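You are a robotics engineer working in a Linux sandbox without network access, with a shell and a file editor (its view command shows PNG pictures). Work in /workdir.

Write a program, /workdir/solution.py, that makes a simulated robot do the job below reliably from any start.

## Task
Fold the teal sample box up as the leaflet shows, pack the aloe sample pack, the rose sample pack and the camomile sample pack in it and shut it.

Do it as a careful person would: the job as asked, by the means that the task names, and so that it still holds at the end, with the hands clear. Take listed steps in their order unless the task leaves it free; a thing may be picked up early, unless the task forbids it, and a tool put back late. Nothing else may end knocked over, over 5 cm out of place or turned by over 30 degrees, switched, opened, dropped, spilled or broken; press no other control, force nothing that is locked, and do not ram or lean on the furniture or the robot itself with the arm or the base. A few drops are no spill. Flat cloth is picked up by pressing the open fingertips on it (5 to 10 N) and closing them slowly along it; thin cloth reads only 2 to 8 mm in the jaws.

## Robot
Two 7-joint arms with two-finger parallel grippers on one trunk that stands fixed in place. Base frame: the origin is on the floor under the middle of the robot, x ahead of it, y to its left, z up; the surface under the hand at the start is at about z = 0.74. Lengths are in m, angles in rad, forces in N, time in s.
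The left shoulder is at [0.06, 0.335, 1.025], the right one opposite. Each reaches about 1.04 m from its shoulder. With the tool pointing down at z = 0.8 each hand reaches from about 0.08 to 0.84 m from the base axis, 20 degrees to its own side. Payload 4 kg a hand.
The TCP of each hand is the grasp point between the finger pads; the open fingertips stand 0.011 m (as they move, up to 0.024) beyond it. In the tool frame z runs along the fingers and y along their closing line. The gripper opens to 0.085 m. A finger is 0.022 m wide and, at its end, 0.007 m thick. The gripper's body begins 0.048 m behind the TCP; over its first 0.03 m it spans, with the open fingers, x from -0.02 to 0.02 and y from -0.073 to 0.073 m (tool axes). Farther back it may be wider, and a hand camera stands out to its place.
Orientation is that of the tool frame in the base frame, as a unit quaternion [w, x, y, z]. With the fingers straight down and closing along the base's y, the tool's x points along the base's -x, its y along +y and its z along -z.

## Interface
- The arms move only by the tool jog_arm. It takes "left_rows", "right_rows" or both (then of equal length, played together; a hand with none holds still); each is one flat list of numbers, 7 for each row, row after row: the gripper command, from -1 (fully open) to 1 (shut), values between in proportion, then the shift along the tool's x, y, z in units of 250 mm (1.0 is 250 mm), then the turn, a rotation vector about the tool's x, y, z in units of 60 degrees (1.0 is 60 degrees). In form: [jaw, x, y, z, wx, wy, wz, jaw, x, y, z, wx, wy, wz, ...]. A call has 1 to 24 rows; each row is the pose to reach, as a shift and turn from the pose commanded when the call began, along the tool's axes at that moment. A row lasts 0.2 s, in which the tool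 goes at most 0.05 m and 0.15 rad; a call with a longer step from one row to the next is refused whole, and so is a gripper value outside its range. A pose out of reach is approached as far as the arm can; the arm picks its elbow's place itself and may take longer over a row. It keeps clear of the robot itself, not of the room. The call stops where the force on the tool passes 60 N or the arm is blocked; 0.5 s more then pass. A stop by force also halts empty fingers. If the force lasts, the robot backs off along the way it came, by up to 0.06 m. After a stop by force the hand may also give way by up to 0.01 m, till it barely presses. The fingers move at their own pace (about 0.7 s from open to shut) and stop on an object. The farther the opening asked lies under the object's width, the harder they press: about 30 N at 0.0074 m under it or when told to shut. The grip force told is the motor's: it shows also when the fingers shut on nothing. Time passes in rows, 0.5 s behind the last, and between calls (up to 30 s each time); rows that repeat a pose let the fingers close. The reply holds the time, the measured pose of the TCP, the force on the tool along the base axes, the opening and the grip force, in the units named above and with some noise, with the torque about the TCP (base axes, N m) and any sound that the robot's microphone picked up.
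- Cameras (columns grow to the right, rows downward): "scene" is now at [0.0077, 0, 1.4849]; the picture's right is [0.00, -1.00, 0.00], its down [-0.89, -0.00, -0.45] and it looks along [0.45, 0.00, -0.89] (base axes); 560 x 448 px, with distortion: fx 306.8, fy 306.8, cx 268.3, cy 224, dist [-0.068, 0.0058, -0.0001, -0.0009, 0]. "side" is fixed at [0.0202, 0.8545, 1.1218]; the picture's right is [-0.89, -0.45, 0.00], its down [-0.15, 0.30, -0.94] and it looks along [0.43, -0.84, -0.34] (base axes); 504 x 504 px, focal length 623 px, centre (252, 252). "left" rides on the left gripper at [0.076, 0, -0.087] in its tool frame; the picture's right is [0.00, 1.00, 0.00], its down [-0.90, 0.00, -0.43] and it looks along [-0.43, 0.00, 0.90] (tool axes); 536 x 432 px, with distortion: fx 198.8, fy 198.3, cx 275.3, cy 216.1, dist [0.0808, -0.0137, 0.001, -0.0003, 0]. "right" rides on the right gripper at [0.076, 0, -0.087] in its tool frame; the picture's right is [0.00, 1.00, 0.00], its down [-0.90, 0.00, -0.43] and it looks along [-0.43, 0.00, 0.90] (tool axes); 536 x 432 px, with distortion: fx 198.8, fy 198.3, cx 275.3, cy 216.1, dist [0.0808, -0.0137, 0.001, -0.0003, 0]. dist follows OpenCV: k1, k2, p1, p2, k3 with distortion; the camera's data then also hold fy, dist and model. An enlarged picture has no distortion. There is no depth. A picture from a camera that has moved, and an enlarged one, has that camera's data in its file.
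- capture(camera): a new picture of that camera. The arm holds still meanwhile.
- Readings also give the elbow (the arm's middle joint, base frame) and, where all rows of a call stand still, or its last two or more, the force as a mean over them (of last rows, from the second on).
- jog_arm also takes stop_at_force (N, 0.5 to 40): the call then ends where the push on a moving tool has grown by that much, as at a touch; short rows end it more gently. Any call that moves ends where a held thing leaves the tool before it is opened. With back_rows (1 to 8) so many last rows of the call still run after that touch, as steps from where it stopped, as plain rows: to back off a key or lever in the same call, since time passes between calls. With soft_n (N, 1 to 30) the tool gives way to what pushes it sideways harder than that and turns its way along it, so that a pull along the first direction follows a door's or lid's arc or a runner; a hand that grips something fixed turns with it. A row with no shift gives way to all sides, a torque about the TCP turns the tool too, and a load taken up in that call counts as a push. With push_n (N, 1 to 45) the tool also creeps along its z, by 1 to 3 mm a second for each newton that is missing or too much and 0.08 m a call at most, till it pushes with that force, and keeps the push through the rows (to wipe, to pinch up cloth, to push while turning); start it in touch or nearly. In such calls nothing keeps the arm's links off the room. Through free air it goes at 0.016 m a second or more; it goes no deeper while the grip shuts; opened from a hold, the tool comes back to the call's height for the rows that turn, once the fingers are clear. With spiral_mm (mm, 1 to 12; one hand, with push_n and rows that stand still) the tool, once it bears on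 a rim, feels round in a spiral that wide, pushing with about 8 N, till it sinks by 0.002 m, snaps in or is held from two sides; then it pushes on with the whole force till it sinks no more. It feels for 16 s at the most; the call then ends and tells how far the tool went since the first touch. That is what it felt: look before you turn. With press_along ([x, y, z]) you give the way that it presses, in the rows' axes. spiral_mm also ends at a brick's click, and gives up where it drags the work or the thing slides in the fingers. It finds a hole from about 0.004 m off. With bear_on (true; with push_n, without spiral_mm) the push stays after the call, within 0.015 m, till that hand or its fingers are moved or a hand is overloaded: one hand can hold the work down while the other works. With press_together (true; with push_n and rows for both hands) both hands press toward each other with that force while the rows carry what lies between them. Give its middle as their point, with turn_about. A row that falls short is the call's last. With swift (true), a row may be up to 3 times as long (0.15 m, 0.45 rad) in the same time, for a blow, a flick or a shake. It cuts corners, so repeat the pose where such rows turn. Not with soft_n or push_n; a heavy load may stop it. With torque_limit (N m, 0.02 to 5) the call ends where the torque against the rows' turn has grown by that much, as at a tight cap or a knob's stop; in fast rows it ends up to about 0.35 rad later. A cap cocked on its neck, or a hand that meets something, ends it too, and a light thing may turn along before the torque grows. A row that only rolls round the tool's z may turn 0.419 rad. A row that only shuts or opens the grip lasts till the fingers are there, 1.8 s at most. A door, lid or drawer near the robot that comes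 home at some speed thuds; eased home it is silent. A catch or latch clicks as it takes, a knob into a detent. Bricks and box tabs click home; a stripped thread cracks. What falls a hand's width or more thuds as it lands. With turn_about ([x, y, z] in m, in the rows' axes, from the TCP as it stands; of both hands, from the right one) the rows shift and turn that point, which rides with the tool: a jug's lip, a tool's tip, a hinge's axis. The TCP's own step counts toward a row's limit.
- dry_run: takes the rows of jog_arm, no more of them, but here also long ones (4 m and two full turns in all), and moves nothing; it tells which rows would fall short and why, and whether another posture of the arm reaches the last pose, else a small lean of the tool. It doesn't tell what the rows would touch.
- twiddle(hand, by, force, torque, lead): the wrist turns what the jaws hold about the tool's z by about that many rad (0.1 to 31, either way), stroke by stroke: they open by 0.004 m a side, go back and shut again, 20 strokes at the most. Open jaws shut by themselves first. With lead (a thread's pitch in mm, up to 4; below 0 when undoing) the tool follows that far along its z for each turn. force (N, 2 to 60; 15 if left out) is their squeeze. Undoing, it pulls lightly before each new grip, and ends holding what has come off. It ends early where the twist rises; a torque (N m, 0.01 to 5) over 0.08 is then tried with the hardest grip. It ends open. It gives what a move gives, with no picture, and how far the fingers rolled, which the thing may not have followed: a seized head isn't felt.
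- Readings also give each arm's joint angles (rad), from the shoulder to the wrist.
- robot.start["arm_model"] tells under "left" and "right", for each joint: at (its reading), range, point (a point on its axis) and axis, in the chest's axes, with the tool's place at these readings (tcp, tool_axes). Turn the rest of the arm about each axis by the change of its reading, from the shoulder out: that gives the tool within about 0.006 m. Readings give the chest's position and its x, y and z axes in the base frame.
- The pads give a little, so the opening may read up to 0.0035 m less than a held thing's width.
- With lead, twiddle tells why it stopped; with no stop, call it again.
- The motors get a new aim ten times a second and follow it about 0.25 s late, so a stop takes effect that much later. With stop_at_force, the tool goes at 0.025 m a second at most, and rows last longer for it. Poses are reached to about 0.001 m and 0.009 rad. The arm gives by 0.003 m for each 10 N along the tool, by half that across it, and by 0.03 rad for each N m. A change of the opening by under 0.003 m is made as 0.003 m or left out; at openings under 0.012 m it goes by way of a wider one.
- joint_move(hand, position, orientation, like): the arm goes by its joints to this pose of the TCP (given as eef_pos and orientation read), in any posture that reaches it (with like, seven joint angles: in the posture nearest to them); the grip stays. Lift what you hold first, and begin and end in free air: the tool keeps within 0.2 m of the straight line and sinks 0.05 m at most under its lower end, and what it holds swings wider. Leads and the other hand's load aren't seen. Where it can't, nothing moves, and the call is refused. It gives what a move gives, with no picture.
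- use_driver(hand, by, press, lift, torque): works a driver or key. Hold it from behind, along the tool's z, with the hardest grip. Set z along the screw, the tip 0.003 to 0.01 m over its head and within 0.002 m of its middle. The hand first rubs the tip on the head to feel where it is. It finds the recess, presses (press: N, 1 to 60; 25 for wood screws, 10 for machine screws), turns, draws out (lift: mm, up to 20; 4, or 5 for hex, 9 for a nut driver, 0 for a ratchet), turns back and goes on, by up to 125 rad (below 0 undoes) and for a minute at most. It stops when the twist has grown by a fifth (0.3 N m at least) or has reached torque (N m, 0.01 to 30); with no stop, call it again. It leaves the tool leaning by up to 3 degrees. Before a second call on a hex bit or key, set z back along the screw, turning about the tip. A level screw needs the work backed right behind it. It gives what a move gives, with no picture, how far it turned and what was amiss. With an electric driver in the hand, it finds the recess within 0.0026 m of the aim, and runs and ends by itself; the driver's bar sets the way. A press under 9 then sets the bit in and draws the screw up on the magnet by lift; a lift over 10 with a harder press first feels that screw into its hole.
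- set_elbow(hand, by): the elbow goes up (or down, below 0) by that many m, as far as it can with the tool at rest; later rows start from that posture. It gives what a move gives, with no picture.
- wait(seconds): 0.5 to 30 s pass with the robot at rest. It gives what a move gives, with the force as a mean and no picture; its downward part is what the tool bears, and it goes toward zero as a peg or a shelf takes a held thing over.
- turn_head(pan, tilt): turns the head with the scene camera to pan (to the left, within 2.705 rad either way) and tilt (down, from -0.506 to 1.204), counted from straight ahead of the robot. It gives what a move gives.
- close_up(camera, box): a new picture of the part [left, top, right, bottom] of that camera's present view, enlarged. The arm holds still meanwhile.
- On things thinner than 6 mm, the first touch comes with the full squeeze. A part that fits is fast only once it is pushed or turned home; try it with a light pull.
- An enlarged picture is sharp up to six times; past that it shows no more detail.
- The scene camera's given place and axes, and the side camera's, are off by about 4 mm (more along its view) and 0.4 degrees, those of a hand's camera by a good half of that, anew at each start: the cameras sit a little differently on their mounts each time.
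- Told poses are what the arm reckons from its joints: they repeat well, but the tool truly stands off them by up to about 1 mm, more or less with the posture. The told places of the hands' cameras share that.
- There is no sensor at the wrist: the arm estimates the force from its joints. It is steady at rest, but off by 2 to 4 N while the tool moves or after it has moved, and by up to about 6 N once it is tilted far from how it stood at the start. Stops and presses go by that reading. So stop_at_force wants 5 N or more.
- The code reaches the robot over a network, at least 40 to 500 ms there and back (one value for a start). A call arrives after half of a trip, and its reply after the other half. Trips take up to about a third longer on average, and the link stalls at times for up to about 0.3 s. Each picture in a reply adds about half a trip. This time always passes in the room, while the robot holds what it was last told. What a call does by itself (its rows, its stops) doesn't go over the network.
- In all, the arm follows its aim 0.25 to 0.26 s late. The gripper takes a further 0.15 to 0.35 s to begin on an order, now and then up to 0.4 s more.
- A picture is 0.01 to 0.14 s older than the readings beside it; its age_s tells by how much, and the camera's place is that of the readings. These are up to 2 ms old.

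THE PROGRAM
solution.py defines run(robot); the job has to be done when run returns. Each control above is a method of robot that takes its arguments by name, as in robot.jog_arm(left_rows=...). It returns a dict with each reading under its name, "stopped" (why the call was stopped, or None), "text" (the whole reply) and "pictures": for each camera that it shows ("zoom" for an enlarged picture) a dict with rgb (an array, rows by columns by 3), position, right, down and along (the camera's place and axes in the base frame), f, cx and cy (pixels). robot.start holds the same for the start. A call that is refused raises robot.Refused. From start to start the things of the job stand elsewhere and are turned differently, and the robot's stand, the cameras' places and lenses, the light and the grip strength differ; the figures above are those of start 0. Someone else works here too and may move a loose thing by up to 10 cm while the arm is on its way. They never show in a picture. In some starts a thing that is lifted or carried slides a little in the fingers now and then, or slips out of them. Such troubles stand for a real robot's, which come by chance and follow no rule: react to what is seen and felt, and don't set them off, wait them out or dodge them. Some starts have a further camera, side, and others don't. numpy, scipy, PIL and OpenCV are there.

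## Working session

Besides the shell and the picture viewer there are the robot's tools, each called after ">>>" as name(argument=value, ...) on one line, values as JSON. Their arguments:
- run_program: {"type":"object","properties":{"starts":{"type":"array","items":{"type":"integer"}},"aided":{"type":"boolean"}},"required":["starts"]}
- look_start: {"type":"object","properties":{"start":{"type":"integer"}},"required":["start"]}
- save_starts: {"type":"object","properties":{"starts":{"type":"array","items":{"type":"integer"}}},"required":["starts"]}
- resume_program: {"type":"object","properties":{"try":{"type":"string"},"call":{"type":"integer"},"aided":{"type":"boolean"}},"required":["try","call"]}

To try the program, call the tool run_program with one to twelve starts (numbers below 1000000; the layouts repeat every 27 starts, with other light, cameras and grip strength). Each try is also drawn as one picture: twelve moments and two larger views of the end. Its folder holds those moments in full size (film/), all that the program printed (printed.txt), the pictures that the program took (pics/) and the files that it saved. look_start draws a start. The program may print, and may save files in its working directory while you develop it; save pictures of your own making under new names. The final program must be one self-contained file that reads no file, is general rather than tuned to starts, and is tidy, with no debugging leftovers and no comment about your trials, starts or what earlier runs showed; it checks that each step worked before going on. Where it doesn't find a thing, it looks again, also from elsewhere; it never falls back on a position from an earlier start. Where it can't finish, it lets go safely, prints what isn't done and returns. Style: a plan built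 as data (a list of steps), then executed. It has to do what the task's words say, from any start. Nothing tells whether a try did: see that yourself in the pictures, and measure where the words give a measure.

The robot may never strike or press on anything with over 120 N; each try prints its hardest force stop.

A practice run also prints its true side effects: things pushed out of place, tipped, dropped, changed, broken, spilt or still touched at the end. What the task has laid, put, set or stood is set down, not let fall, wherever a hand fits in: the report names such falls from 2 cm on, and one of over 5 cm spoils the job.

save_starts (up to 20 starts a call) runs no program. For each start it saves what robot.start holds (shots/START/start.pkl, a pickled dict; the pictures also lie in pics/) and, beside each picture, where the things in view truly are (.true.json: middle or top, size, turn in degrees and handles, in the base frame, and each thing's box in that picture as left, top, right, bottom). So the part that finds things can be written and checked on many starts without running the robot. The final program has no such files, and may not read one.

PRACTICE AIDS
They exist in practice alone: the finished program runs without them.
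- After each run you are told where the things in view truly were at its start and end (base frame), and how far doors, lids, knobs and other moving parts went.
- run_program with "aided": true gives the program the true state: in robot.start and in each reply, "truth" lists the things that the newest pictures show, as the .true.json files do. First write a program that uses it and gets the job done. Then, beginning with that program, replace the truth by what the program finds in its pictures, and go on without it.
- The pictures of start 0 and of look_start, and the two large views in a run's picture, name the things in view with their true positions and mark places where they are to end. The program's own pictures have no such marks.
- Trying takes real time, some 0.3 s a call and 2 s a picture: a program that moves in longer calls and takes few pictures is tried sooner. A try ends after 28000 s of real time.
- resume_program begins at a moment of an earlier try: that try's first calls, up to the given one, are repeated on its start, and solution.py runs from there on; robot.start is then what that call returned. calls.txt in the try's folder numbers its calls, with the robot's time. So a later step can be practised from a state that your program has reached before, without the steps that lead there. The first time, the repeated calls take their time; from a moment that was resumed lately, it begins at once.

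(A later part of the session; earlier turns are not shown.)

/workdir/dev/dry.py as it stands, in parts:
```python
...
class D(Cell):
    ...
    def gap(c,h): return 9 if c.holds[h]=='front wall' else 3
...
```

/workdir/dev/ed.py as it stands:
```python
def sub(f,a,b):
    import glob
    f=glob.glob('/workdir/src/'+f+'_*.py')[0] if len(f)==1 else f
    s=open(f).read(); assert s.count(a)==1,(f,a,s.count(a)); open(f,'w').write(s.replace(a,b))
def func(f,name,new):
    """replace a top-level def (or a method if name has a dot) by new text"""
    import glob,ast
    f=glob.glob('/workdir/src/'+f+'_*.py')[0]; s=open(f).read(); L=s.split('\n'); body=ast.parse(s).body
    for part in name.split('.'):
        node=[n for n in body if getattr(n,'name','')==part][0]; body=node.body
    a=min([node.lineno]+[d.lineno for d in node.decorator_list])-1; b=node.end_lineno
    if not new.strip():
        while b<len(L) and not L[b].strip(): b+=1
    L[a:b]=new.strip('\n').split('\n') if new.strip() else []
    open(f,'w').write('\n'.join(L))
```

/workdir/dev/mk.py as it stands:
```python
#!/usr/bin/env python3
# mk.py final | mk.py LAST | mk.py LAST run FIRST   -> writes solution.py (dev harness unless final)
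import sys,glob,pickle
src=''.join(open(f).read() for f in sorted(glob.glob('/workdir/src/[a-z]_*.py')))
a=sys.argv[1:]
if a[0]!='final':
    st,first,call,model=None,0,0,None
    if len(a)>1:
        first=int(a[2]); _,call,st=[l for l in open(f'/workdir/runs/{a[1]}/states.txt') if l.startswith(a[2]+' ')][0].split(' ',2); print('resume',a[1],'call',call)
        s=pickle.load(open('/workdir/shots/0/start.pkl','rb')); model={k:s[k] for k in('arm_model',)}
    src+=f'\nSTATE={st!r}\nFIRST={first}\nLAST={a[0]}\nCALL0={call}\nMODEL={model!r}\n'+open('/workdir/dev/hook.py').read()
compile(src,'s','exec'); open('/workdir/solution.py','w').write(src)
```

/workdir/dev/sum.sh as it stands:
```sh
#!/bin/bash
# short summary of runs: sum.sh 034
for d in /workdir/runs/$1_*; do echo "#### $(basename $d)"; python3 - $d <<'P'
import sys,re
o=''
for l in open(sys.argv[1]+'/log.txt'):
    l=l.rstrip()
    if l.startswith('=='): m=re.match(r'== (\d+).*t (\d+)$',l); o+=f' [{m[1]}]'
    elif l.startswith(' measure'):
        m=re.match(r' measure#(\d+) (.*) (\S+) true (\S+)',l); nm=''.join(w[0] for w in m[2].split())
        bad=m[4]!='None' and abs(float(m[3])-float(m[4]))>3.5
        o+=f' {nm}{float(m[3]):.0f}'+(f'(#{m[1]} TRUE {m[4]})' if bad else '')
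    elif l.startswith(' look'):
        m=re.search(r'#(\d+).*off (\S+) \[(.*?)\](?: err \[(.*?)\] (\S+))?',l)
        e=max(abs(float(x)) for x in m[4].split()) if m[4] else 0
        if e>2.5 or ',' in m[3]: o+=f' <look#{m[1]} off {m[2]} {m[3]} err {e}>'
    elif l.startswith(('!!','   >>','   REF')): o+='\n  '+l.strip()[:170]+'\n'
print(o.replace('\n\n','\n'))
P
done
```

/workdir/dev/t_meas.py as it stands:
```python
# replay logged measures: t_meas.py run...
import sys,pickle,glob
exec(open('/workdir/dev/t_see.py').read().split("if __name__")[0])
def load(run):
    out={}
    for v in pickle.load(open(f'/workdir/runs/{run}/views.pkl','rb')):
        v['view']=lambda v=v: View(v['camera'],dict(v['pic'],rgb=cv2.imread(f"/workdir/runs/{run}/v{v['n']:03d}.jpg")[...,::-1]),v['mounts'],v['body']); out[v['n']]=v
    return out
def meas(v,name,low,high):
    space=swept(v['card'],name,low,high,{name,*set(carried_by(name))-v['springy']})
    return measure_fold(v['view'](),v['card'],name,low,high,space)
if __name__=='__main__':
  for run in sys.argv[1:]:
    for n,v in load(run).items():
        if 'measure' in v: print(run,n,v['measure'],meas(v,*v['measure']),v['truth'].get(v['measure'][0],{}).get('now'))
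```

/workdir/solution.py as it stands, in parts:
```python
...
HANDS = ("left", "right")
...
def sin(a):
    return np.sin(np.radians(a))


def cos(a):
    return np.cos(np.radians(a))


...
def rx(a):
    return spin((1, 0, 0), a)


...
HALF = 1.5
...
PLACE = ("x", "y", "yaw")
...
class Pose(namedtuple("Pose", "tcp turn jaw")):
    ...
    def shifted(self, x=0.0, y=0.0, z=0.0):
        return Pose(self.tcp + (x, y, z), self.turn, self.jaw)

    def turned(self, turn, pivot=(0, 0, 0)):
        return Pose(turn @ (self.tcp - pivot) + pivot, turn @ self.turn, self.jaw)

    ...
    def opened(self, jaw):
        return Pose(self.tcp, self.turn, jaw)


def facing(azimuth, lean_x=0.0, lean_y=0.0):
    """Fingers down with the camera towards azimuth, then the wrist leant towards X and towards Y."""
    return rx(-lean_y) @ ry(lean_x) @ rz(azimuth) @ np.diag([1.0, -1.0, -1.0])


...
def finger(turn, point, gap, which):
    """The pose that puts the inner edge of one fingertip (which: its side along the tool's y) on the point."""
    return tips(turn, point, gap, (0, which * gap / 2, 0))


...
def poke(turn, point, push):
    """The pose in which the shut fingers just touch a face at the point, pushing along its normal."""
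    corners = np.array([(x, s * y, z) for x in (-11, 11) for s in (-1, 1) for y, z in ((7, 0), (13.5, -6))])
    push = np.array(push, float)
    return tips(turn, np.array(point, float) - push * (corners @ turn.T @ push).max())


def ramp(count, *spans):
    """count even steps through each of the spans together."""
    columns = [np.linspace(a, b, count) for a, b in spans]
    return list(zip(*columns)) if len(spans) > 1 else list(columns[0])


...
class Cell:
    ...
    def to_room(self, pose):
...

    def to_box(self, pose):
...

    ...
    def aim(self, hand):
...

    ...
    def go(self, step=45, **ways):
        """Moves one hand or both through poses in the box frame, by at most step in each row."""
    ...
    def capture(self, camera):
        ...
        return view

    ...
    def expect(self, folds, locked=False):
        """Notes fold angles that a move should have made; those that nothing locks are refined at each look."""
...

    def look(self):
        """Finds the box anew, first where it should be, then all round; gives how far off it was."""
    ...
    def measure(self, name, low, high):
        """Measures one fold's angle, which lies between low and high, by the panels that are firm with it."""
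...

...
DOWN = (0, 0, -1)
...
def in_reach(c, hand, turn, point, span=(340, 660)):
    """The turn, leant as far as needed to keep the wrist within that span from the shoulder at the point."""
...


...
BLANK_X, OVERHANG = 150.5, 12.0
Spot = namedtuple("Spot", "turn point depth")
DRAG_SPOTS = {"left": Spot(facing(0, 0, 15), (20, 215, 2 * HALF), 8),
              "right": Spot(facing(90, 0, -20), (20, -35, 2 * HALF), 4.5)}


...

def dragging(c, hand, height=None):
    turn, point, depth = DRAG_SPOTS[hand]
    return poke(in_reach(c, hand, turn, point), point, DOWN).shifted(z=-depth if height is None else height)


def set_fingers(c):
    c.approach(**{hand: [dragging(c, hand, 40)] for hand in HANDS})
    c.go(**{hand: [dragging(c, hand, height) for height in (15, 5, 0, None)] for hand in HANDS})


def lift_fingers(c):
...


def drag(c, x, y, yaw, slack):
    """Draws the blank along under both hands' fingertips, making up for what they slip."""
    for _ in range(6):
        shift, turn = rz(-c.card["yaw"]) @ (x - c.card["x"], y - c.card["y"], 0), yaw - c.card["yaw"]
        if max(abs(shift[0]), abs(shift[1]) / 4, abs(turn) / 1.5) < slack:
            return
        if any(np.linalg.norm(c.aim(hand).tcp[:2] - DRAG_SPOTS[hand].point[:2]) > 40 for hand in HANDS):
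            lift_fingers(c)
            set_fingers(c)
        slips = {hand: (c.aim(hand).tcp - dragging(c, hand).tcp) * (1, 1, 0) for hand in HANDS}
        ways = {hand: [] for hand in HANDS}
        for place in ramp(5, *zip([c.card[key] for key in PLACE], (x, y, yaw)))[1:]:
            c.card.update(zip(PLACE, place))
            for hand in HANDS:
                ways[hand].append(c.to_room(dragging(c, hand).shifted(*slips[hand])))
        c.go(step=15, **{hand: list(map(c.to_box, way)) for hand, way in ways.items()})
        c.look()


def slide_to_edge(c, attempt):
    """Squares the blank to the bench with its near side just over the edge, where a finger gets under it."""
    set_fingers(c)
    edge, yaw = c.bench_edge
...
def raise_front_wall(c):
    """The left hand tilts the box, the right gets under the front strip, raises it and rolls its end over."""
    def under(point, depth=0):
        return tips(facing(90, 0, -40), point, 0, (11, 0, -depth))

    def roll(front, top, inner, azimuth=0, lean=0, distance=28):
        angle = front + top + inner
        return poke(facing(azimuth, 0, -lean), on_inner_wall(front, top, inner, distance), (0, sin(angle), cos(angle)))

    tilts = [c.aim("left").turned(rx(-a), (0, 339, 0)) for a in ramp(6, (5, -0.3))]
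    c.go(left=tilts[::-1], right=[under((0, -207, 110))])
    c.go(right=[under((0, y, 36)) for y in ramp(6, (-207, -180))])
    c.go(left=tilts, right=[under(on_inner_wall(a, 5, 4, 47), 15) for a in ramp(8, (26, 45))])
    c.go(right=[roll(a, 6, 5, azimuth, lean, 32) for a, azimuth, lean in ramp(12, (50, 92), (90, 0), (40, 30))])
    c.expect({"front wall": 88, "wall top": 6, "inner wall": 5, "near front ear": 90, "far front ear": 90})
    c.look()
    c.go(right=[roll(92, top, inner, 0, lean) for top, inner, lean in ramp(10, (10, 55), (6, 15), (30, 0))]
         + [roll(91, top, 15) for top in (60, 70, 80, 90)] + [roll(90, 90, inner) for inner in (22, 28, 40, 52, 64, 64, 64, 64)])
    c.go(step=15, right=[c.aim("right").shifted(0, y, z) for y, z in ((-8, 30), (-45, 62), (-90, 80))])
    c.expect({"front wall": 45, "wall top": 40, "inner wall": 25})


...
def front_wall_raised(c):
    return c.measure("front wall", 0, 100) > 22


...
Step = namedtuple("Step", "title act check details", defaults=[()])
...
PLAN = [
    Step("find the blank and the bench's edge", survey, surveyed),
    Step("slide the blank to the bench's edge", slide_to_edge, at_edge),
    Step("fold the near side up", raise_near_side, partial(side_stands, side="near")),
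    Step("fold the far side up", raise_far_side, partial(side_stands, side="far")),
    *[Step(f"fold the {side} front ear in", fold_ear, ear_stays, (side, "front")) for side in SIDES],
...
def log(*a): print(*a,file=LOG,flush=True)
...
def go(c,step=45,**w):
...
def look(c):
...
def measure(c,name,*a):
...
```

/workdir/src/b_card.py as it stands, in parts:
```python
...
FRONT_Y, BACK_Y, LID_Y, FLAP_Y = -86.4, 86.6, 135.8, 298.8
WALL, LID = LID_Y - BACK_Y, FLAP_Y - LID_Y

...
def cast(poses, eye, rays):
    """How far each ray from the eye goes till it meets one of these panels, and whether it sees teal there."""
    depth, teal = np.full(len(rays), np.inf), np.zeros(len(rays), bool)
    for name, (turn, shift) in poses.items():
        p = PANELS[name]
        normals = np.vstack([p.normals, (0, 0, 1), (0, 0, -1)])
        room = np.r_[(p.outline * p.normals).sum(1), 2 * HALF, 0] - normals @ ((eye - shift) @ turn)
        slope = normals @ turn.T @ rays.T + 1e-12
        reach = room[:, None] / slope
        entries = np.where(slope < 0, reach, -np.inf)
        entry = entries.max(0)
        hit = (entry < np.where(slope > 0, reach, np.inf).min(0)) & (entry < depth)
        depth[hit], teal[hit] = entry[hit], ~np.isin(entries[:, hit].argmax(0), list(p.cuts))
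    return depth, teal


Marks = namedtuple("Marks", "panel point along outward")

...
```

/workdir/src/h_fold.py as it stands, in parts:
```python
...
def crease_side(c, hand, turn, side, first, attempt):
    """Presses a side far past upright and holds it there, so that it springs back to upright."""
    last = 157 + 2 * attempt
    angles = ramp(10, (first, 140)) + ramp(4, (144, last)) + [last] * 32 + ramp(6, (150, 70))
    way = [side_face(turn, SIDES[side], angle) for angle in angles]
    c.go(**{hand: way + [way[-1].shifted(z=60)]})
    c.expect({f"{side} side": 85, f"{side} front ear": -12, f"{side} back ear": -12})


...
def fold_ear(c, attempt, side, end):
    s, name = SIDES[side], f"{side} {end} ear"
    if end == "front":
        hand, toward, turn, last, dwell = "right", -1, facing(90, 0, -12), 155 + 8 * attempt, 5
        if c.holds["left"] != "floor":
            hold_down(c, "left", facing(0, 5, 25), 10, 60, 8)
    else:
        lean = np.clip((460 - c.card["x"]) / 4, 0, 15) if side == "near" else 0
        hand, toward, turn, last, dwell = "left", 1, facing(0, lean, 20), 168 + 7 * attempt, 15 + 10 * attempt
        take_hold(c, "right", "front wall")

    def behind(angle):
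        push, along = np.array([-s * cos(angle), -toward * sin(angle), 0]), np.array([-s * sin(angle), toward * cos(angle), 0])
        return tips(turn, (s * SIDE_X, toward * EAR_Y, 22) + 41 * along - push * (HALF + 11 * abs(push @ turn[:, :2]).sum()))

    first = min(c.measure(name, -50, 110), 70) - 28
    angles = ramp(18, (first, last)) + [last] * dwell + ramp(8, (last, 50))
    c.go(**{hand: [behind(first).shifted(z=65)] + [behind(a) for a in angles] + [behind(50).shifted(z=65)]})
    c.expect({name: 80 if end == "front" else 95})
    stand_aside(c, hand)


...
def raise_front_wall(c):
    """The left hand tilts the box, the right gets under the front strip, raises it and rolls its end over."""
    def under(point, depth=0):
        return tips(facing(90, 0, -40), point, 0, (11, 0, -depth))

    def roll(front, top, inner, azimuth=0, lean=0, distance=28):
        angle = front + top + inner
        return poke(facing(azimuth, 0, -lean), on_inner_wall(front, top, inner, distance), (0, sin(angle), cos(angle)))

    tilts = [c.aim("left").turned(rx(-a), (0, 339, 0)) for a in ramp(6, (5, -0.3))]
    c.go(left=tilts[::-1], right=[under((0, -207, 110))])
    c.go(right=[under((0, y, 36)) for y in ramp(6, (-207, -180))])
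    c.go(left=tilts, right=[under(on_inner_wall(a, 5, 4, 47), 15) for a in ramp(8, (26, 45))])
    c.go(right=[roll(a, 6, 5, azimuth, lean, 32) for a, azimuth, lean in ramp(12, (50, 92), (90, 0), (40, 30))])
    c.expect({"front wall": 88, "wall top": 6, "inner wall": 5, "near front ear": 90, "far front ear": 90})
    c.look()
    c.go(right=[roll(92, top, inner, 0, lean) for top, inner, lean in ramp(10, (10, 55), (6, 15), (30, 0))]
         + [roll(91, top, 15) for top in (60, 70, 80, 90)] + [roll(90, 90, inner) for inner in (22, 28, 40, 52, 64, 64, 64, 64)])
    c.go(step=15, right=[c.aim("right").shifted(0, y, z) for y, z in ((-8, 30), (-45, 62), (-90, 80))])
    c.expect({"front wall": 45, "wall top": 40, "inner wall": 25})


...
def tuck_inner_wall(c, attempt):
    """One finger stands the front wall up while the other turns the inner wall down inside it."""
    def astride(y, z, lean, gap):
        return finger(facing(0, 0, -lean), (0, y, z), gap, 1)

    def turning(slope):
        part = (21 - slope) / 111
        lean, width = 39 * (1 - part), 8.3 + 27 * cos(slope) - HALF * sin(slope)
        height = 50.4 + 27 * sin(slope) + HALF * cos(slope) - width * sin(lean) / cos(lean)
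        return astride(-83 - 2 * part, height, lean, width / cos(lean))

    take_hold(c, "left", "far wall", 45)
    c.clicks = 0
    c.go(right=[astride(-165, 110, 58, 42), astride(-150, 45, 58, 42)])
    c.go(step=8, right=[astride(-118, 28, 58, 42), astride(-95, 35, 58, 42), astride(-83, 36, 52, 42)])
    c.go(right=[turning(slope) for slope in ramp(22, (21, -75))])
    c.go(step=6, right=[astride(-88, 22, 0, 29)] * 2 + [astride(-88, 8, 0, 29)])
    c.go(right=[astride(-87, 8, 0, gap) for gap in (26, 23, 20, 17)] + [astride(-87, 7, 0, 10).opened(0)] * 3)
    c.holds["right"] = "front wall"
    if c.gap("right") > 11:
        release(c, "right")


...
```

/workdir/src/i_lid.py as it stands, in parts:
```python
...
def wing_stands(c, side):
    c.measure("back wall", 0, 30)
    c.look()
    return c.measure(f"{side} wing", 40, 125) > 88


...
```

View /tmp/m.png

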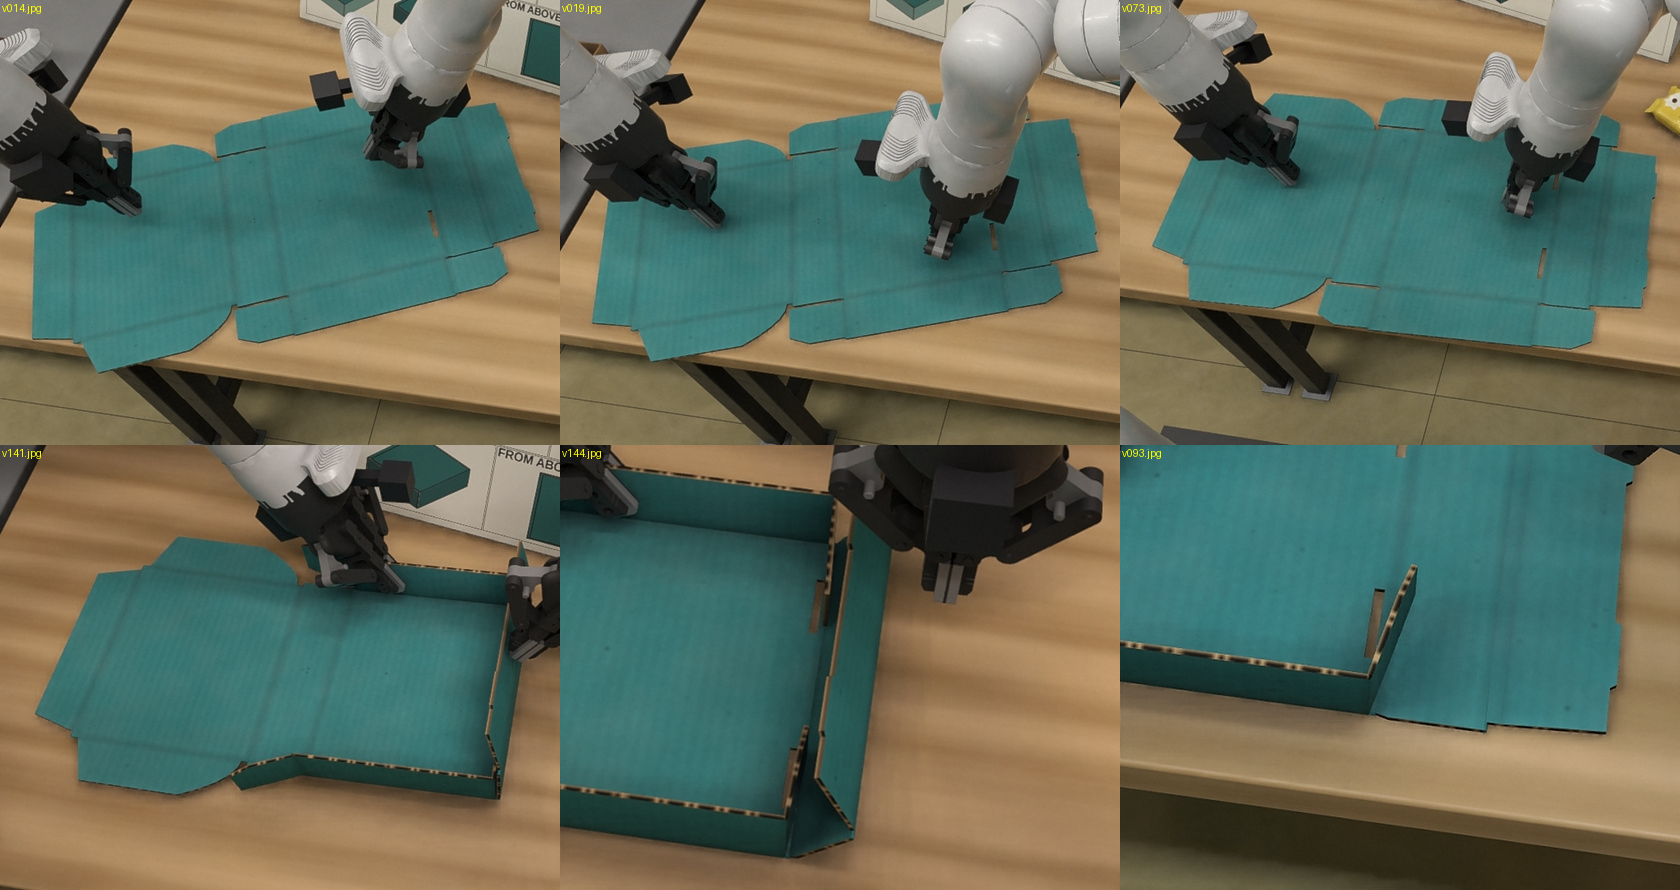

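```bash
cd /workdir && tail -12 runs/022*/solution.py | cut -c1-250; grep -v "^ *$" runs/022*/printed.txt | tail -22 | cut -c1-200; python3 - <<'E'
import sys; sys.path.insert(0,'/workdir/dev')
from ed import *
sub('/workdir/dev/mk.py',"a=sys.argv[1:]\n","a=sys.argv[1:]\nif a[-1].endswith('.py'): src+=open(a.pop()).read()\n")
sub('h','''    c.expect({"front wall": 88, "wall top": 6, "inner wall": 5, "near front ear": 90, "far front ear": 90})
    c.look()
''','')
sub('h','''    return c.measure("front wall", 0, 100) > 22
''','''    raised = c.measure("front wall", 0, 100) > 22
    c.look()
    return raised
''')
sub('h','''Spot = namedtuple("Spot", "turn point depth")
DRAG_SPOTS = {"left": Spot(facing(0, 0, 15), (20, 215, 2 * HALF), 8),
              "right": Spot(facing(90, 0, -20), (20, -35, 2 * HALF), 4.5)}
''','''DRAG_TURNS = {"left": facing(0, 0, 15), "right": facing(90, 0, -20)}
DRAG_SPOTS = {"left": np.array([20, 215, 2 * HALF]), "right": np.array([20, -35, 2 * HALF])}
''')
func('h','dragging','''
def dragging(c, hand, height):
    return poke(in_reach(c, hand, DRAG_TURNS[hand], DRAG_SPOTS[hand]), DRAG_SPOTS[hand], DOWN).shifted(z=height)
''')
sub('h','for height in (15, 5, 0, None)]','for height in (15, 5, 0)]')
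func('h','drag','''
def drag(c, x, y, yaw, slack):
    """Draws the blank along under both hands' fingertips. The hand that goes farther presses harder."""
    for _ in range(6):
        first, goal = np.array([c.card[key] for key in PLACE]), np.array([x, y, yaw])
        if (abs(goal - first) < slack * np.array([1, 4, 1.5])).all():
            return
        slips = {hand: (c.aim(hand).tcp - dragging(c, hand, 0).tcp) * (1, 1, 0) for hand in HANDS}
        if max(map(np.linalg.norm, slips.values())) > 40:
            lift_fingers(c)
            set_fingers(c)
            continue
        ways = {hand: [] for hand in HANDS}
        for place in np.linspace(first, goal, 5):
            c.card.update(zip(PLACE, place))
            for hand in HANDS:
                ways[hand].append(c.to_room(dragging(c, hand, 0).shifted(*slips[hand])))
        leader = max(HANDS, key=lambda hand: np.linalg.norm(ways[hand][-1].tcp - ways[hand][0].tcp))
        c.go(step=15, **{hand: [c.to_box(pose).shifted(z=-10 if hand == leader else -3.5) for pose in way[:1] + way]
                         for hand, way in ways.items()})
        c.look()
''')
E
cat > dev/x.py <<'E'

def X(c,attempt):
    def astride(y, z, lean, gap):
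        return finger(facing(0, 0, -lean), (0, y, z), gap, 1)
    def turning(slope):
        part = (21 - slope) / 111
        lean, width = 39 * (1 - part), 8.3 + 27 * cos(slope) - HALF * sin(slope)
        height = 50.4 + 27 * sin(slope) + HALF * cos(slope) - width * sin(lean) / cos(lean)
        return astride(-83 - 2 * part, height, lean, width / cos(lean))
    def T(tag):
        c.capture('left'); S=c.robot.seen; log('##',tag,{n:S[n]['now'] for n in ('front wall','wall top','inner wall','near side','near front ear','far front ear') if n in S})
    c.look(); T('start')
    c.go(right=[astride(-165, 110, 58, 42), astride(-150, 45, 58, 42)])
    c.go(step=8, right=[astride(-118, 28, 58, 42), astride(-95, 35, 58, 42), astride(-83, 36, 52, 42)]); T('on')
    c.go(right=[turning(slope) for slope in ramp(22, (21, -75))]); T('turned')
    c.go(step=6, right=[astride(-88, 22, 0, 29)] * 2 + [astride(-88, 8, 0, 29)]); T('low')
    P=astride(-87, 7, 0, 10).opened(0)
    c.go(right=[astride(-87, 8, 0, gap) for gap in (26, 23, 20, 17)] + [P] * 3); T('pinched')
    c.go(right=[P]*15); T('waited')
    c.go(right=[P.shifted(z=2),P.shifted(z=4),P.shifted(z=4)]); T('lifted')
    c.go(right=[P.turned(rx(a),(0,-87,7)) for a in (2,4,6,6)]); T('rolled')
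    c.go(right=[P]*2); T('back')
    c.go(right=[P.shifted(0,-3),P.shifted(0,-6),P.shifted(0,-6)]); T('pulled')
PLAN[7]=Step('x',X,lambda c:True)
E
python3 dev/mk.py 8 034_start24 7 dev/x.py
```

```text
    g.go(right=[S(-86,22,0,10,0)]*3,tag='pinch'); g.zoom('side',(0,-100,40),160)
    g.go(right=[(*S(-87.5,23,0,10)[:2],40)]*3,tag='let'); g.zoom('side',(0,-100,40),160)
def run(robot):
    g=Rig(robot); g.frame()
    def S(y,z,lam,gap,jaw=None): return at(ori(0,0,-lam),(0,y,z),gap,(0,gap/2,0),jaw)
    Z=lambda: g.zoom('side',(50,-80,25),60)
    g.go(right=[S(-95,8,0,36),S(-88,8,0,29)],step=4,tag='low'); Z()
    g.go(right=[S(-87,8,0,gp) for gp in (26,23,20,17)],tag='17'); Z()
    g.go(right=[S(-87,7,0,14,0)]*2,tag='pinch'); Z()
    g.go(right=[S(-87,7,8,12,0)]*2,tag='rock'); Z()
    g.go(right=[S(-87.5,7,0,10,0)]*2,tag='rock'); Z()
    g.go(right=[(*S(-87.5,7,0,10)[:2],60)]*3,tag='let'); Z()
frame [452.8 148.8 740. ] -0.03
low t 187.6 | l [-101.6   21.6   35.9] F[ 2.2 -3.6  2.8] g2.8 | r [ -0.6 -73.8  30.8] F[-0.9  1.   3.2] g29.2 
    {'inner wall': 59, 'front wall': 89, 'wall top': 96, 'left side': 90, 'right front ear': 90, 'left front ear': 90, 'left back ear': -12, 'right side': 90, 'right back ear': -13} [0.2 0.3 2. ] 0.0 
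17 t 190.6 | l [-101.5   21.4   35.9] F[ 1.3 -5.3 -1.1] g2.8 | r [ -0.2 -78.3  31.4] F[-1.7  2.4  1.9] g20.0 
    {'inner wall': 86, 'front wall': 89, 'wall top': 81, 'left side': 90, 'right front ear': 90, 'left front ear': 90, 'left back ear': -12, 'right side': 89, 'right back ear': -13} [0.2 0.3 2. ] 0.0 
pinch t 192.8 | l [-101.4   22.    35.9] F[ 3.7 -0.9  0.2] g2.8 | r [  0.2 -82.3  31.8] F[-2.3 -0.6  5.5] g9.2 
    {'inner wall': 109, 'front wall': 90, 'wall top': 71, 'left side': 90, 'right front ear': 90, 'left front ear': 90, 'left back ear': -12, 'right side': 88, 'right back ear': -13} [0.2 1.3 2. ] 0.0
rock t 195.1 | l [-100.8   20.9   38. ] F[ 1.9 -4.   6.8] g2.8 | r [  0.1 -84.8  31.2] F[0.1 4.7 4.9] g12.0 
    {'inner wall': 107, 'front wall': 90, 'wall top': 73, 'left side': 90, 'right front ear': 90, 'left front ear': 90, 'left back ear': -12, 'right side': 88, 'right back ear': -13} [ 0.2 -0.7  3. ] 
rock t 196.8 | l [-101.8   21.1   35.9] F[ 2.  -4.8 -0.1] g2.8 | r [ -0.5 -84.   30.9] F[-1.4  1.8  3.2] g9.2 
    {'inner wall': 103, 'front wall': 90, 'wall top': 78, 'left side': 90, 'right front ear': 90, 'left front ear': 90, 'left back ear': -12, 'right side': 89, 'right back ear': -13} [ 0.2 -0.7  2. ] 
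let t 199.5 | l [-101.5   21.8   36.2] F[ 0.  -2.1  1.1] g2.8 | r [ -0.6 -83.1  30.3] F[ 1.1 -0.8  1. ] g60.0 
    {'inner wall': 100, 'front wall': 90, 'wall top': 79, 'left side': 90, 'left front ear': 90, 'right front ear': 90, 'left back ear': -12, 'right side': 89, 'right back ear': -13} [0.2 0.3 2. ] 0.0
resume 034_start24 call 144
```

>>> resume_program(try="034_start24", call=144, aided=true)

```text
start 24: the program ran to its end; ended at 337 s after 23 calls; force stops 0; side effects: sample box front is still touched; sample box inner is still touched; sample box right side is still touched; picture: runs/035_start24/film.png
truly, at the start (base frame, m): teal sample box middle [0.353, 0.048, 0.741], turned -26.0 degrees; aloe sample pack middle [0.264, -0.233, 0.752], turned -111.0 degrees; teal sample box inside top [0.354, 0.05, 0.743], turned -26.0 degrees; rose sample pack middle [0.405, -0.225, 0.752], turned -88.0 degrees; camomile sample pack middle [0.534, -0.215, 0.752], turned -108.0 degrees; sample box leaflet middle [0.718, 0.127, 0.873], turned -100.0 degrees; teal sample box right back ear middle [0.514, 0.094, 0.741], turned to 0.0 degrees (shut 90.0, open 0.0); teal sample box right side middle [0.467, -0.006, 0.741], turned to 0.0 degrees (shut 90.0, open 0.0); teal sample box right lid wing middle [0.553, 0.197, 0.741], turned to 0.0 degrees (shut 90.0, open 0.0); teal sample box back wall middle [0.401, 0.148, 0.741], turned to -0.0 degrees (shut 90.0, open 0.0); teal sample box lid middle [0.447, 0.244, 0.741], turned to 0.0 degrees (shut 90.0, open 0.0); teal sample box right front ear middle [0.418, -0.108, 0.741], turned to -0.0 degrees (shut 90.0, open 0.0); teal sample box front wall middle [0.305, -0.052, 0.741], turned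 to -0.0 degrees (shut 90.0, open 0.0); teal sample box lid flap middle [0.49, 0.336, 0.741], turned to 0.0 degrees (shut 90.0, open 0.0); teal sample box left back ear middle [0.287, 0.202, 0.741], turned to 0.0 degrees (shut 90.0, open 0.0); teal sample box wall top middle [0.293, -0.078, 0.741], turned to -0.0 degrees (shut 90.0, open 0.0)
truly, at the end (base frame, m): teal sample box middle [0.429, 0.12, 0.741], turned 0.0 degrees; aloe sample pack middle [0.264, -0.233, 0.752], turned -111.0 degrees; teal sample box inside top [0.429, 0.122, 0.743], turned 0.0 degrees; rose sample pack middle [0.405, -0.225, 0.752], turned -88.0 degrees; camomile sample pack middle [0.534, -0.215, 0.752], turned -108.0 degrees; teal sample box inner wall middle [0.43, 0.04, 0.769], turned to 108.6 degrees (shut 90.0, open 0.0); teal sample box front wall middle [0.43, 0.033, 0.766], turned to 89.9 degrees (shut 90.0, open 0.0); teal sample box wall top middle [0.43, 0.037, 0.792], turned to 71.6 degrees (shut 90.0, open 0.0); teal sample box right side middle [0.531, 0.121, 0.766], turned to 89.6 degrees (shut 90.0, open 0.0); teal sample box right back ear middle [0.54, 0.23, 0.766], turned to -20.6 degrees (shut 90.0, open 0.0); teal sample box right front ear middle [0.503, 0.037, 0.766], turned to 89.6 degrees (shut 90.0, open 0.0); teal sample box left front ear middle [0.358, 0.036, 0.766], turned to 89.6 degrees (shut 90.0, open 0.0); teal sample box back wall middle [0.429, 0.231, 0.741], turned to -0.0 degrees (shut 90.0, open 0.0); teal sample box left side middle [0.328, 0.119, 0.766], turned to 90.0 degrees (shut 90.0, open 0.0); teal sample box right lid wing middle [0.544, 0.341, 0.742], turned to 1.2 degrees (shut 90.0, open 0.0); sample box leaflet middle [0.718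, 0.127, 0.873], turned -100.0 degrees
truly, parts that move: teal sample box right back ear turns from 90 (shut) to 0 (open) degrees: 0 at the start, -38.6 to 0.1 on the way, -20.6 at the end; teal sample box right side turns from 90 (shut) to 0 (open) degrees: 0 at the start, 0 to 148.5 on the way, 89.6 at the end; teal sample box right lid wing turns from 90 (shut) to 0 (open) degrees: 0 at the start, 0 to 1.2 on the way, 1.2 at the end; teal sample box back wall turns from 90 (shut) to 0 (open) degrees: -0 at the start, -0 to 4.7 on the way, -0 at the end; teal sample box lid turns from 90 (shut) to 0 (open) degrees: 0 at the start, 0 to 1.3 on the way, -0 at the end; teal sample box right front ear turns from 90 (shut) to 0 (open) degrees: -0 at the start, -38.6 to 149 on the way, 89.6 at the end; teal sample box front wall turns from 90 (shut) to 0 (open) degrees: -0 at the start, -0 to 90.6 on the way, 89.9 at the end; teal sample box lid flap turns from 90 (shut) to 0 (open) degrees: 0 at the start, 0 to 0 on the way, 0 at the end
done to 7
```

```bash
cd /workdir && cat > dev/lg.sh <<'E'
#!/bin/bash
# lg.sh run [from to]: compact log
sed -n "/^== ${2:-[0-9]*} /,/^== ${3:-99} /p" /workdir/runs/$1*/log.txt | sed 's/ q\[[^]]*\]//g; s/  */ /g; s/\[ /[/g' | cut -c1-${W:-200}
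E
chmod +x dev/lg.sh; dev/lg.sh 035
```

```text
== 7 x call 146 t 299
 look#147 [432.4 122.3 0.6] off 5.0 [0.97] err [2.4 0.3] 0.6 far side 92/90, far back ear -27/-21, inner wall 22/11, wall top 38/52, front wall 52/51, far front ear 90/87, near front ear 90/87
## start {'front wall': 50.8, 'wall top': 52.2, 'inner wall': 10.7, 'near front ear': 87.1, 'far front ear': 87.0}
 go#149 t305 l [100. 51.3 35.7] F[0 2 6] g2.8/17 | r [-0.3 -157.8 74.4] F[0 -2 3] g42.4/0
 go#150 t308 l [100.2 52.5 35.7] F[0 5 6] g3.2/17 | r [-0.4 -88.9 66.2] F[1 -4 2] g42.8/2
## on {'front wall': 90.2, 'wall top': 52.5, 'inner wall': 10.7, 'near side': 89.3, 'near front ear': 89.7, 'far front ear': 89.7}
 go#152 t314 l [99.9 52.3 35.6] F[2 4 6] g3.2/16 | r [0.3 -77.9 52.8] F[0 -2 7] g19.6/8
## turned {'front wall': 90.5, 'wall top': 98.1, 'inner wall': 54.2, 'near side': 90.0, 'near front ear': 90.0, 'far front ear': 90.0}
 go#154 t317 l [99.8 51.2 35.6] F[2 2 4] g3.2/17 | r [0.8 -72.5 34.7] F[0 -1 6] g30.4/4
## low {'front wall': 89.3, 'wall top': 97.1, 'inner wall': 54.1, 'near side': 90.0, 'near front ear': 89.6, 'far front ear': 89.6}
 go#156 t321 l [98.9 49.6 35.5] F[-1 1 4] g2.8/17 | r [0.7 -79.4 33.9] F[2 4 2] g22.0/16
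## pinched {'front wall': 88.6, 'wall top': 84.7, 'inner wall': 79.9, 'near side': 90.0, 'near front ear': 89.5, 'far front ear': 89.5}
 go#158 t326 l [98.9 49.7 35.4] F[-1 1 4] g3.2/17 | r [0.7 -81.2 33.9] F[1 1 4] g18.3/19
## waited {'front wall': 88.8, 'wall top': 78.7, 'inner wall': 89.3, 'near side': 90.0, 'near front ear': 89.5, 'far front ear': 89.5}
 go#160 t328 l [98.8 49.9 35.6] F[-1 1 4] g2.8/17 | r [0.1 -81.8 35. ] F[1 1 1] g16.4/15
## lifted {'front wall': 89.1, 'wall top': 74.1, 'inner wall': 97.0, 'near side': 90.0, 'near front ear': 89.6, 'far front ear': 89.6}
 go#162 t331 l [99.3 50.3 35.5] F[-2 0 4] g2.8/17 | r [0.5 -85. 33.6] F[3 1 2] g12.5/22
## rolled {'front wall': 89.6, 'wall top': 70.2, 'inner wall': 106.0, 'near side': 90.0, 'near front ear': 89.6, 'far front ear': 89.6}
 go#164 t334 l [99.5 51.3 35.5] F[-2 1 5] g2.8/18 | r [0.5 -83. 33.4] F[1 -1 4] g9.7/22
## back {'front wall': 89.9, 'wall top': 71.3, 'inner wall': 108.8, 'near side': 90.0, 'near front ear': 89.6, 'far front ear': 89.6}
 go#166 t336 l [98.7 49.6 35.4] F[-2 0 4] g3.2/17 | r [1.1 -85.8 33.3] F[3 4 3] g9.2/22
## pulled {'front wall': 89.9, 'wall top': 71.6, 'inner wall': 108.6, 'near side': 90.0, 'near front ear': 89.6, 'far front ear': 89.6}
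!! done to 7
```

```bash
cd /workdir && dev/lg.sh 034_start24 2 4 | tail -n +7 | grep -v "look#6[0-9]x" | head -60; dev/lg.sh 034_start20 2 3 | tail -9
```

```text
 go#56 t104 l [64. 4.5 27.7] F[-3 5 29] g0.0/12 | r [-111.6 -0.4 6.4] F[0 -1 1] g85.3/0
 go#57 t109 l [66.1 3.8 27.4] F[0 4 27] g0.0/12 | r [-78.9 0. 57.8] F[-5 -1 -2] g36.0/3
 go#58 t111 l [66.1 3.8 27.4] F[0 4 27] g0.0/12 | r [-122.3 -0.4 95.8] F[0 -1 1] g34.9/0
 go#59 t113 l [66.1 3.7 27.4] F[0 4 28] g0.0/12 | r [-170. 0.1 93.3] F[1 -1 0] g0.0/18
 look#60 [337.5 119.1 -0. ] off 2.9 [0.99] err [-1.5 -0.9] -0.0 near side 55/50
 go#61 t115 l [64. 4.8 27.4] F[0 4 28] g0.0/12 | r [-170.2 0.1 43.5] F[1 -1 0] g0.0/18
 go#64 t129 l [64.4 4.7 27.4] F[0 4 27] g0.0/12 | r [-135.7 -0.1 117.3] F[1 0 1] g0.0/18
 go#65 t132 l [64.4 4.7 27.4] F[0 5 28] g0.0/12 | r [-21.1 -180.3 132. ] F[2 0 1] g0.0/18
 measure#66 near side 70.0 true 69.0
 measure#67 near front ear -10.5 true -10.4
 measure#68 near back ear 5.5 true -11.1
 look#69 [338.9 119.3 -0. ] off 1.4 [0.93] err [-0.1 -0.7] -0.0 near front ear -10/-10, near side 70/69, near back ear 6/-11
!! Not right yet: fold the near side up
 go#70 t136 l [63. 4.5 27.4] F[0 4 27] g0.0/12 | r [-20.4 -180.3 131.8] F[1 0 1] g0.0/17
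 go#71 t138 l [60.7 5.4 111.6] F[1 1 2] g0.0/18 | r [-20.2 -180.2 131.7] F[1 0 1] g0.0/18
 go#72 t139 l [64. 4.6 108.7] F[-1 2 2] g0.0/17 | r [-20.2 -180.3 131.7] F[1 0 1] g0.0/18
 look#73 [337.8 119.5 -0.1] off 1.2 [0.93] err [-0.2 -0.5] -0.1 near front ear -10/-10, near side 70/69, near back ear 6/-11
 go#74 t142 l [64.2 4.4 27.5] F[-4 3 29] g0.0/12 | r [-19.3 -180.5 131.9] F[1 0 1] g0.0/19
 look#75 [337.9 119.6 -0.1] off 0.2 [0.93] err [-0.1 -0.4] -0.1 near front ear -10/-10, near side 70/69, near back ear 6/-11
 go#76 t146 l [64.1 4.2 27.5] F[-3 3 29] g0.0/12 | r [-170.5 -0.3 93.4] F[1 0 0] g0.0/18
 look#77 [337.2 119.5 -0.2] off 1.1 [0.99] err [-0.8 -0.5] -0.2 near side 70/69, near front ear -10/-10, near back ear 6/-11
 go#78 t148 l [65. 4.5 27.5] F[-3 3 29] g0.0/13 | r [-170.6 -0.5 42.4] F[1 0 0] g0.0/17
 go#81 t162 l [65.6 4.1 27.4] F[-2 3 29] g0.0/12 | r [-135.8 -0.3 117.3] F[0 -1 0] g0.0/18
 go#82 t165 l [65.6 4.1 27.4] F[-2 3 29] g0.0/12 | r [-20.3 -179.9 131.8] F[0 0 0] g0.0/17
 measure#83 near side 91.0 true 89.8
 measure#84 near front ear -23.0 true -22.6
 measure#85 near back ear -20.0 true -22.6
 look#86 [339.7 119.4 -0.2] off 2.7 [0.94] err [0.7 -0.6] -0.2 near front ear -24/-23, near side 87/90, near back ear -20/-23
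== 3 fold the far side up call 86 t 165
 go#87 t170 l [62.7 4.6 111.8] F[1 1 2] g0.0/18 | r [-22.8 -179.7 131.5] F[1 0 0] g0.0/18
 go#88 t172 l [172.8 -0.3 99.9] F[-3 1 3] g0.0/18 | r [-22.7 -180. 131.6] F[1 0 1] g0.0/18
 go#89 t174 l [172.9 0.1 99.8] F[-2 1 2] g0.0/18 | r [-101.6 -4.5 105. ] F[1 0 0] g40.0/0
 look#90 [338.6 119.8 -0.3] off 1.4 [0.91] err [0.6 -0.2] -0.3 near side 87/90, near front ear -24/-23, near back ear -20/-23
 go#91 t177 l [174.1 -0.1 99.8] F[-2 1 2] g0.0/18 | r [-101.8 -3.9 34.8] F[1 -1 0] g40.0/0
 go#92 t179 l [174.1 -0.1 99.8] F[-2 1 2] g0.0/18 | r [-101.6 -4.1 35.4] F[1 -1 0] g2.8/17
 look#93 [338.4 120. -0. ] off 0.9 [0.93] err [0.4 -1. ] -0.0 near side 87/90, near front ear -24/-23, near back ear -20/-23
 go#94 t182 l [172.7 0.3 28.2] F[1 1 4] g0.0/18 | r [-101.4 -3.8 35.4] F[1 -1 0] g2.8/17
 go#95 t184 l [172.6 0.3 28.1] F[1 1 4] g0.0/18 | r [-101.8 3.9 77.9] F[1 0 -1] g2.8/17
 go#96 t186 l [160.2 0.5 27.9] F[4 0 1] g0.0/12 | r [-102.9 3.9 77.5] F[-2 0 0] g3.2/17
 go#97 t188 l [158.9 0.4 28.5] F[4 1 1] g0.0/12 | r [-103.2 -4.7 35.5] F[-3 2 2] g2.8/17
 go#98 t193 l [157.9 0.4 28.1] F[3 2 1] g0.0/12 | r [-74.5 0.3 32.4] F[-3 1 1] g61.2/1
 go#99 t194 l [155.1 0.2 28.3] F[5 0 2] g0.0/13 | r [-75.5 0.6 32.5] F[-4 1 1] g61.2/2
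 go#100 t196 l [148.7 1.1 28.3] F[9 1 2] g0.0/12 | r [-75.6 1.2 19.7] F[-8 -6 27] g65.9/15
 go#101 t200 l [133.8 1.2 44.4] F[6 4 1] g0.0/12 | r [-75.7 1.3 19.6] F[-8 -6 27] g65.9/15
 look#102 [332.3 121.6 0.3] off 7.0 [0.94] err [0.3 -0.4] 0.3 near side 99/102, far side 61/58, near front ear -23/-23, near back ear -20/-23
 measure#103 far side 58.0 true 58.1
 go#106 t216 l [128.6 0. 118.6] F[-2 -1 2] g0.0/18 | r [-69.7 0.7 19.5] F[-8 -4 26] g65.7/14
 >> ['stopped in row 3 (right hand): the held thing left the tool; the commanded pose is now the measured one']
 go#108 t219 l [128.6 0.1 117.7] F[-1 0 2] g0.0/19 | r [-88.7 0.1 119.4] F[1 -1 -1] g58.8/0
 go#109 t221 l [19.8 200.4 131.8] F[2 0 1] g0.0/18 | r [-20.2 -180.5 131.6] F[1 -1 0] g0.0/18
 measure#110 far side 86.5 true None
 measure#111 far front ear -25.0 true -20.7
 measure#112 far back ear -22.0 true -20.7
 look#113 [335.3 122.4 0.5] off 3.5 [0.96] err [1.3 -0.6] 0.5 near front ear -24/-23, far back ear -24/-21, far front ear -21/-21
== 4 fold the near front ear in call 113 t 221
 look#47 [489.4 119.1 -0.5] off 0.1 [0.91] err [1.4 -0.9] 0.5 near side 47/46
 go#48 t61 l [62.8 4.4 27.6] F[2 -2 14] g0.0/13 | r [-169.4 0.1 43.2] F[0 5 1] g0.0/18
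 go#51 t74 l [62.8 4.4 27.6] F[2 -2 14] g0.0/13 | r [-135.6 -0.5 117.1] F[1 3 1] g0.0/19
 go#52 t76 l [62.8 4.4 27.9] F[2 -2 14] g0.0/13 | r [-20.2 -179.2 131.2] F[1 3 0] g0.0/18
 measure#53 near side 85.5 true 86.2
 measure#54 near front ear -14.0 true -14.0
 measure#55 near back ear -13.0 true -14.0
 look#56 [490. 119.1 -0.4] off 0.8 [0.94] err [2. -0.9] 0.6 near front ear -14/-14, near side 84/86, near back ear -12/-14
== 3 fold the far side up call 56 t 76
```

```bash
cd /workdir && python3 - <<'E'
import sys; sys.path.insert(0,'/workdir/dev')
from ed import *
sub('h','last = 157 + 2 * attempt','last = 159 + 2 * attempt')
sub('h','''c.expect({"front wall": 45, "wall top": 40, "inner wall": 25})''','''c.expect({"front wall": 50, "wall top": 52, "inner wall": 11, "near front ear": 87, "far front ear": 87})''')
sub('h','''    c.go(right=[astride(-87, 8, 0, gap) for gap in (26, 23, 20, 17)] + [astride(-87, 7, 0, 10).opened(0)] * 3)
    c.holds["right"] = "front wall"
''','''    squeeze = astride(-86, 7, 0, 10).opened(0)
    c.go(right=[astride(-87, 8, 0, gap) for gap in (26, 23, 20, 17)] + [squeeze] * 6)
    c.holds["right"] = "front wall"
    for _ in range(6):
        if c.gap("right") < 10.2:
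            break
        c.go(right=[squeeze.shifted(0, -3, 3)] * 4 + [squeeze.turned(rx(a), (0, -87, 7)) for a in (3, 5, 5, 5)]
             + [squeeze.shifted(0, -4)] * 4 + [squeeze] * 2)
''')
sub('h','''        lean = np.clip((460 - c.card["x"]) / 4, 0, 15) if side == "near" else 0
        hand, toward, turn, last, dwell = "left", 1, facing(0, lean, 20), 168 + 7 * attempt, 15 + 10 * attempt
''','''        hand, toward, last, dwell = "left", 1, 168 + 7 * attempt, 15 + 10 * attempt
        turn = in_reach(c, hand, facing(0, 0, 20), np.array([s * 150, 100, 22]), (262, 700))
''')
sub('h','''first = min(c.measure(name, -50, 110), 70) - 28
    angles = ramp(18, (first, last))''','''first = -65
    angles = ramp(20, (first, last))''')
sub('b','''        depth[hit], teal[hit] = entry[hit], ~np.isin(entries[:, hit].argmax(0), list(p.cuts))
''','''        depth[hit], teal[hit] = entry[hit], ~np.isin(entries[:, hit].argmax(0), list(p.cuts))
        if name == "floor":
            x, y, _ = ((eye - shift + rays[hit] * entry[hit, None]) @ turn).T
            teal[hit] = (abs(abs(x) - SLOT_X) > 18) | (abs(y - SLOT_Y) > 2.1)
''')
sub('b','WALL, LID =','SLOT_X, SLOT_Y = 56.0, -79.6\nWALL, LID =')
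sub('i','40, 125) > 88','40, 125) > 83')
E
python3 dev/dry.py | cut -c1-100 | sed -n '1,11p'; python3 dev/t_meas.py 034_start20 | awk '{print}' | head -12; python3 dev/mk.py None
```

```text
 1 slide the blank to the ben L 342@17 657@14 R 324@24 661@3  Rwx 307@24 Lwx 347@5  sep 300@25 Lwy 6
 2 fold the near side up      L 355@9  574@6  R 318@24 627@14 Rwx  99@24 Lwx 355@5  sep 164@6  Lwy 5
 3 fold the far side up       L 340@24 716@6  R 318@24 655@14 Rwx 232@24 Lwx 354@24 sep 140@0  Lwy 5
 4 fold the near front ear in L 313@24 473@7  R 311@24 546@14 Rwx 188@24 Lwx 360@24 sep 195@0  Lwy 5
 5 fold the far front ear in  L 313@24 460@6  R 318@24 676@14 Rwx 314@24 Lwx 373@24 sep 182@0  Lwy 4
 6 fold the front wall up     L 313@24 530@6  R 318@24 651@9  Rwx 314@24 Lwx 373@24 sep 176@2  Lwy 4
 7 roll the inner wall over t L 468@1  522@6  R 368@21 628@9  Rwx 426@1  Lwx 527@1  sep 190@17 Lwy 4
 8 click the tabs home        L 399@21 535@6  R 496@21 650@9  Rwx 376@1  Lwx 426@1  sep 185@17 Lwy 5
 9 make room for the lid      L 399@21 451@7  R 521@21 631@9  Rwx 401@1  Lwx 426@1  sep 265@0  Lwy 5
10 fold the near back ear in  L 268@3  474@6  R 525@1  584@3  Rwx 426@1  Lwx 314@3  sep 174@1  Lwy 5
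11 fold the far back ear in   L 422@1  578@6  R 525@1  584@3  Rwx 426@1  Lwx 446@1  sep 179@0  Lwy 5
034_start20 53 ('near side', 0, 115) 85.5 86.2
034_start20 54 ('near front ear', -50, 30) -14.0 -14.0
034_start20 55 ('near back ear', -50, 30) -13.0 -14.0
034_start20 73 ('far side', 0, 100) 58.5 58.0
034_start20 80 ('far side', 45, 115) 79.0 None
034_start20 81 ('far front ear', -50, 30) -23.5 -13.2
034_start20 82 ('far back ear', -50, 30) -16.0 -13.2
034_start20 88 ('near front ear', -50, 110) -21.5 -14.0
034_start20 93 ('near front ear', -40, 130) 75.5 78.0
034_start20 94 ('far front ear', -50, 110) -15.0 -13.2
034_start20 99 ('far front ear', -40, 130) 80.0 80.2
034_start20 112 ('front wall', 0, 100) 50.0 50.0
```

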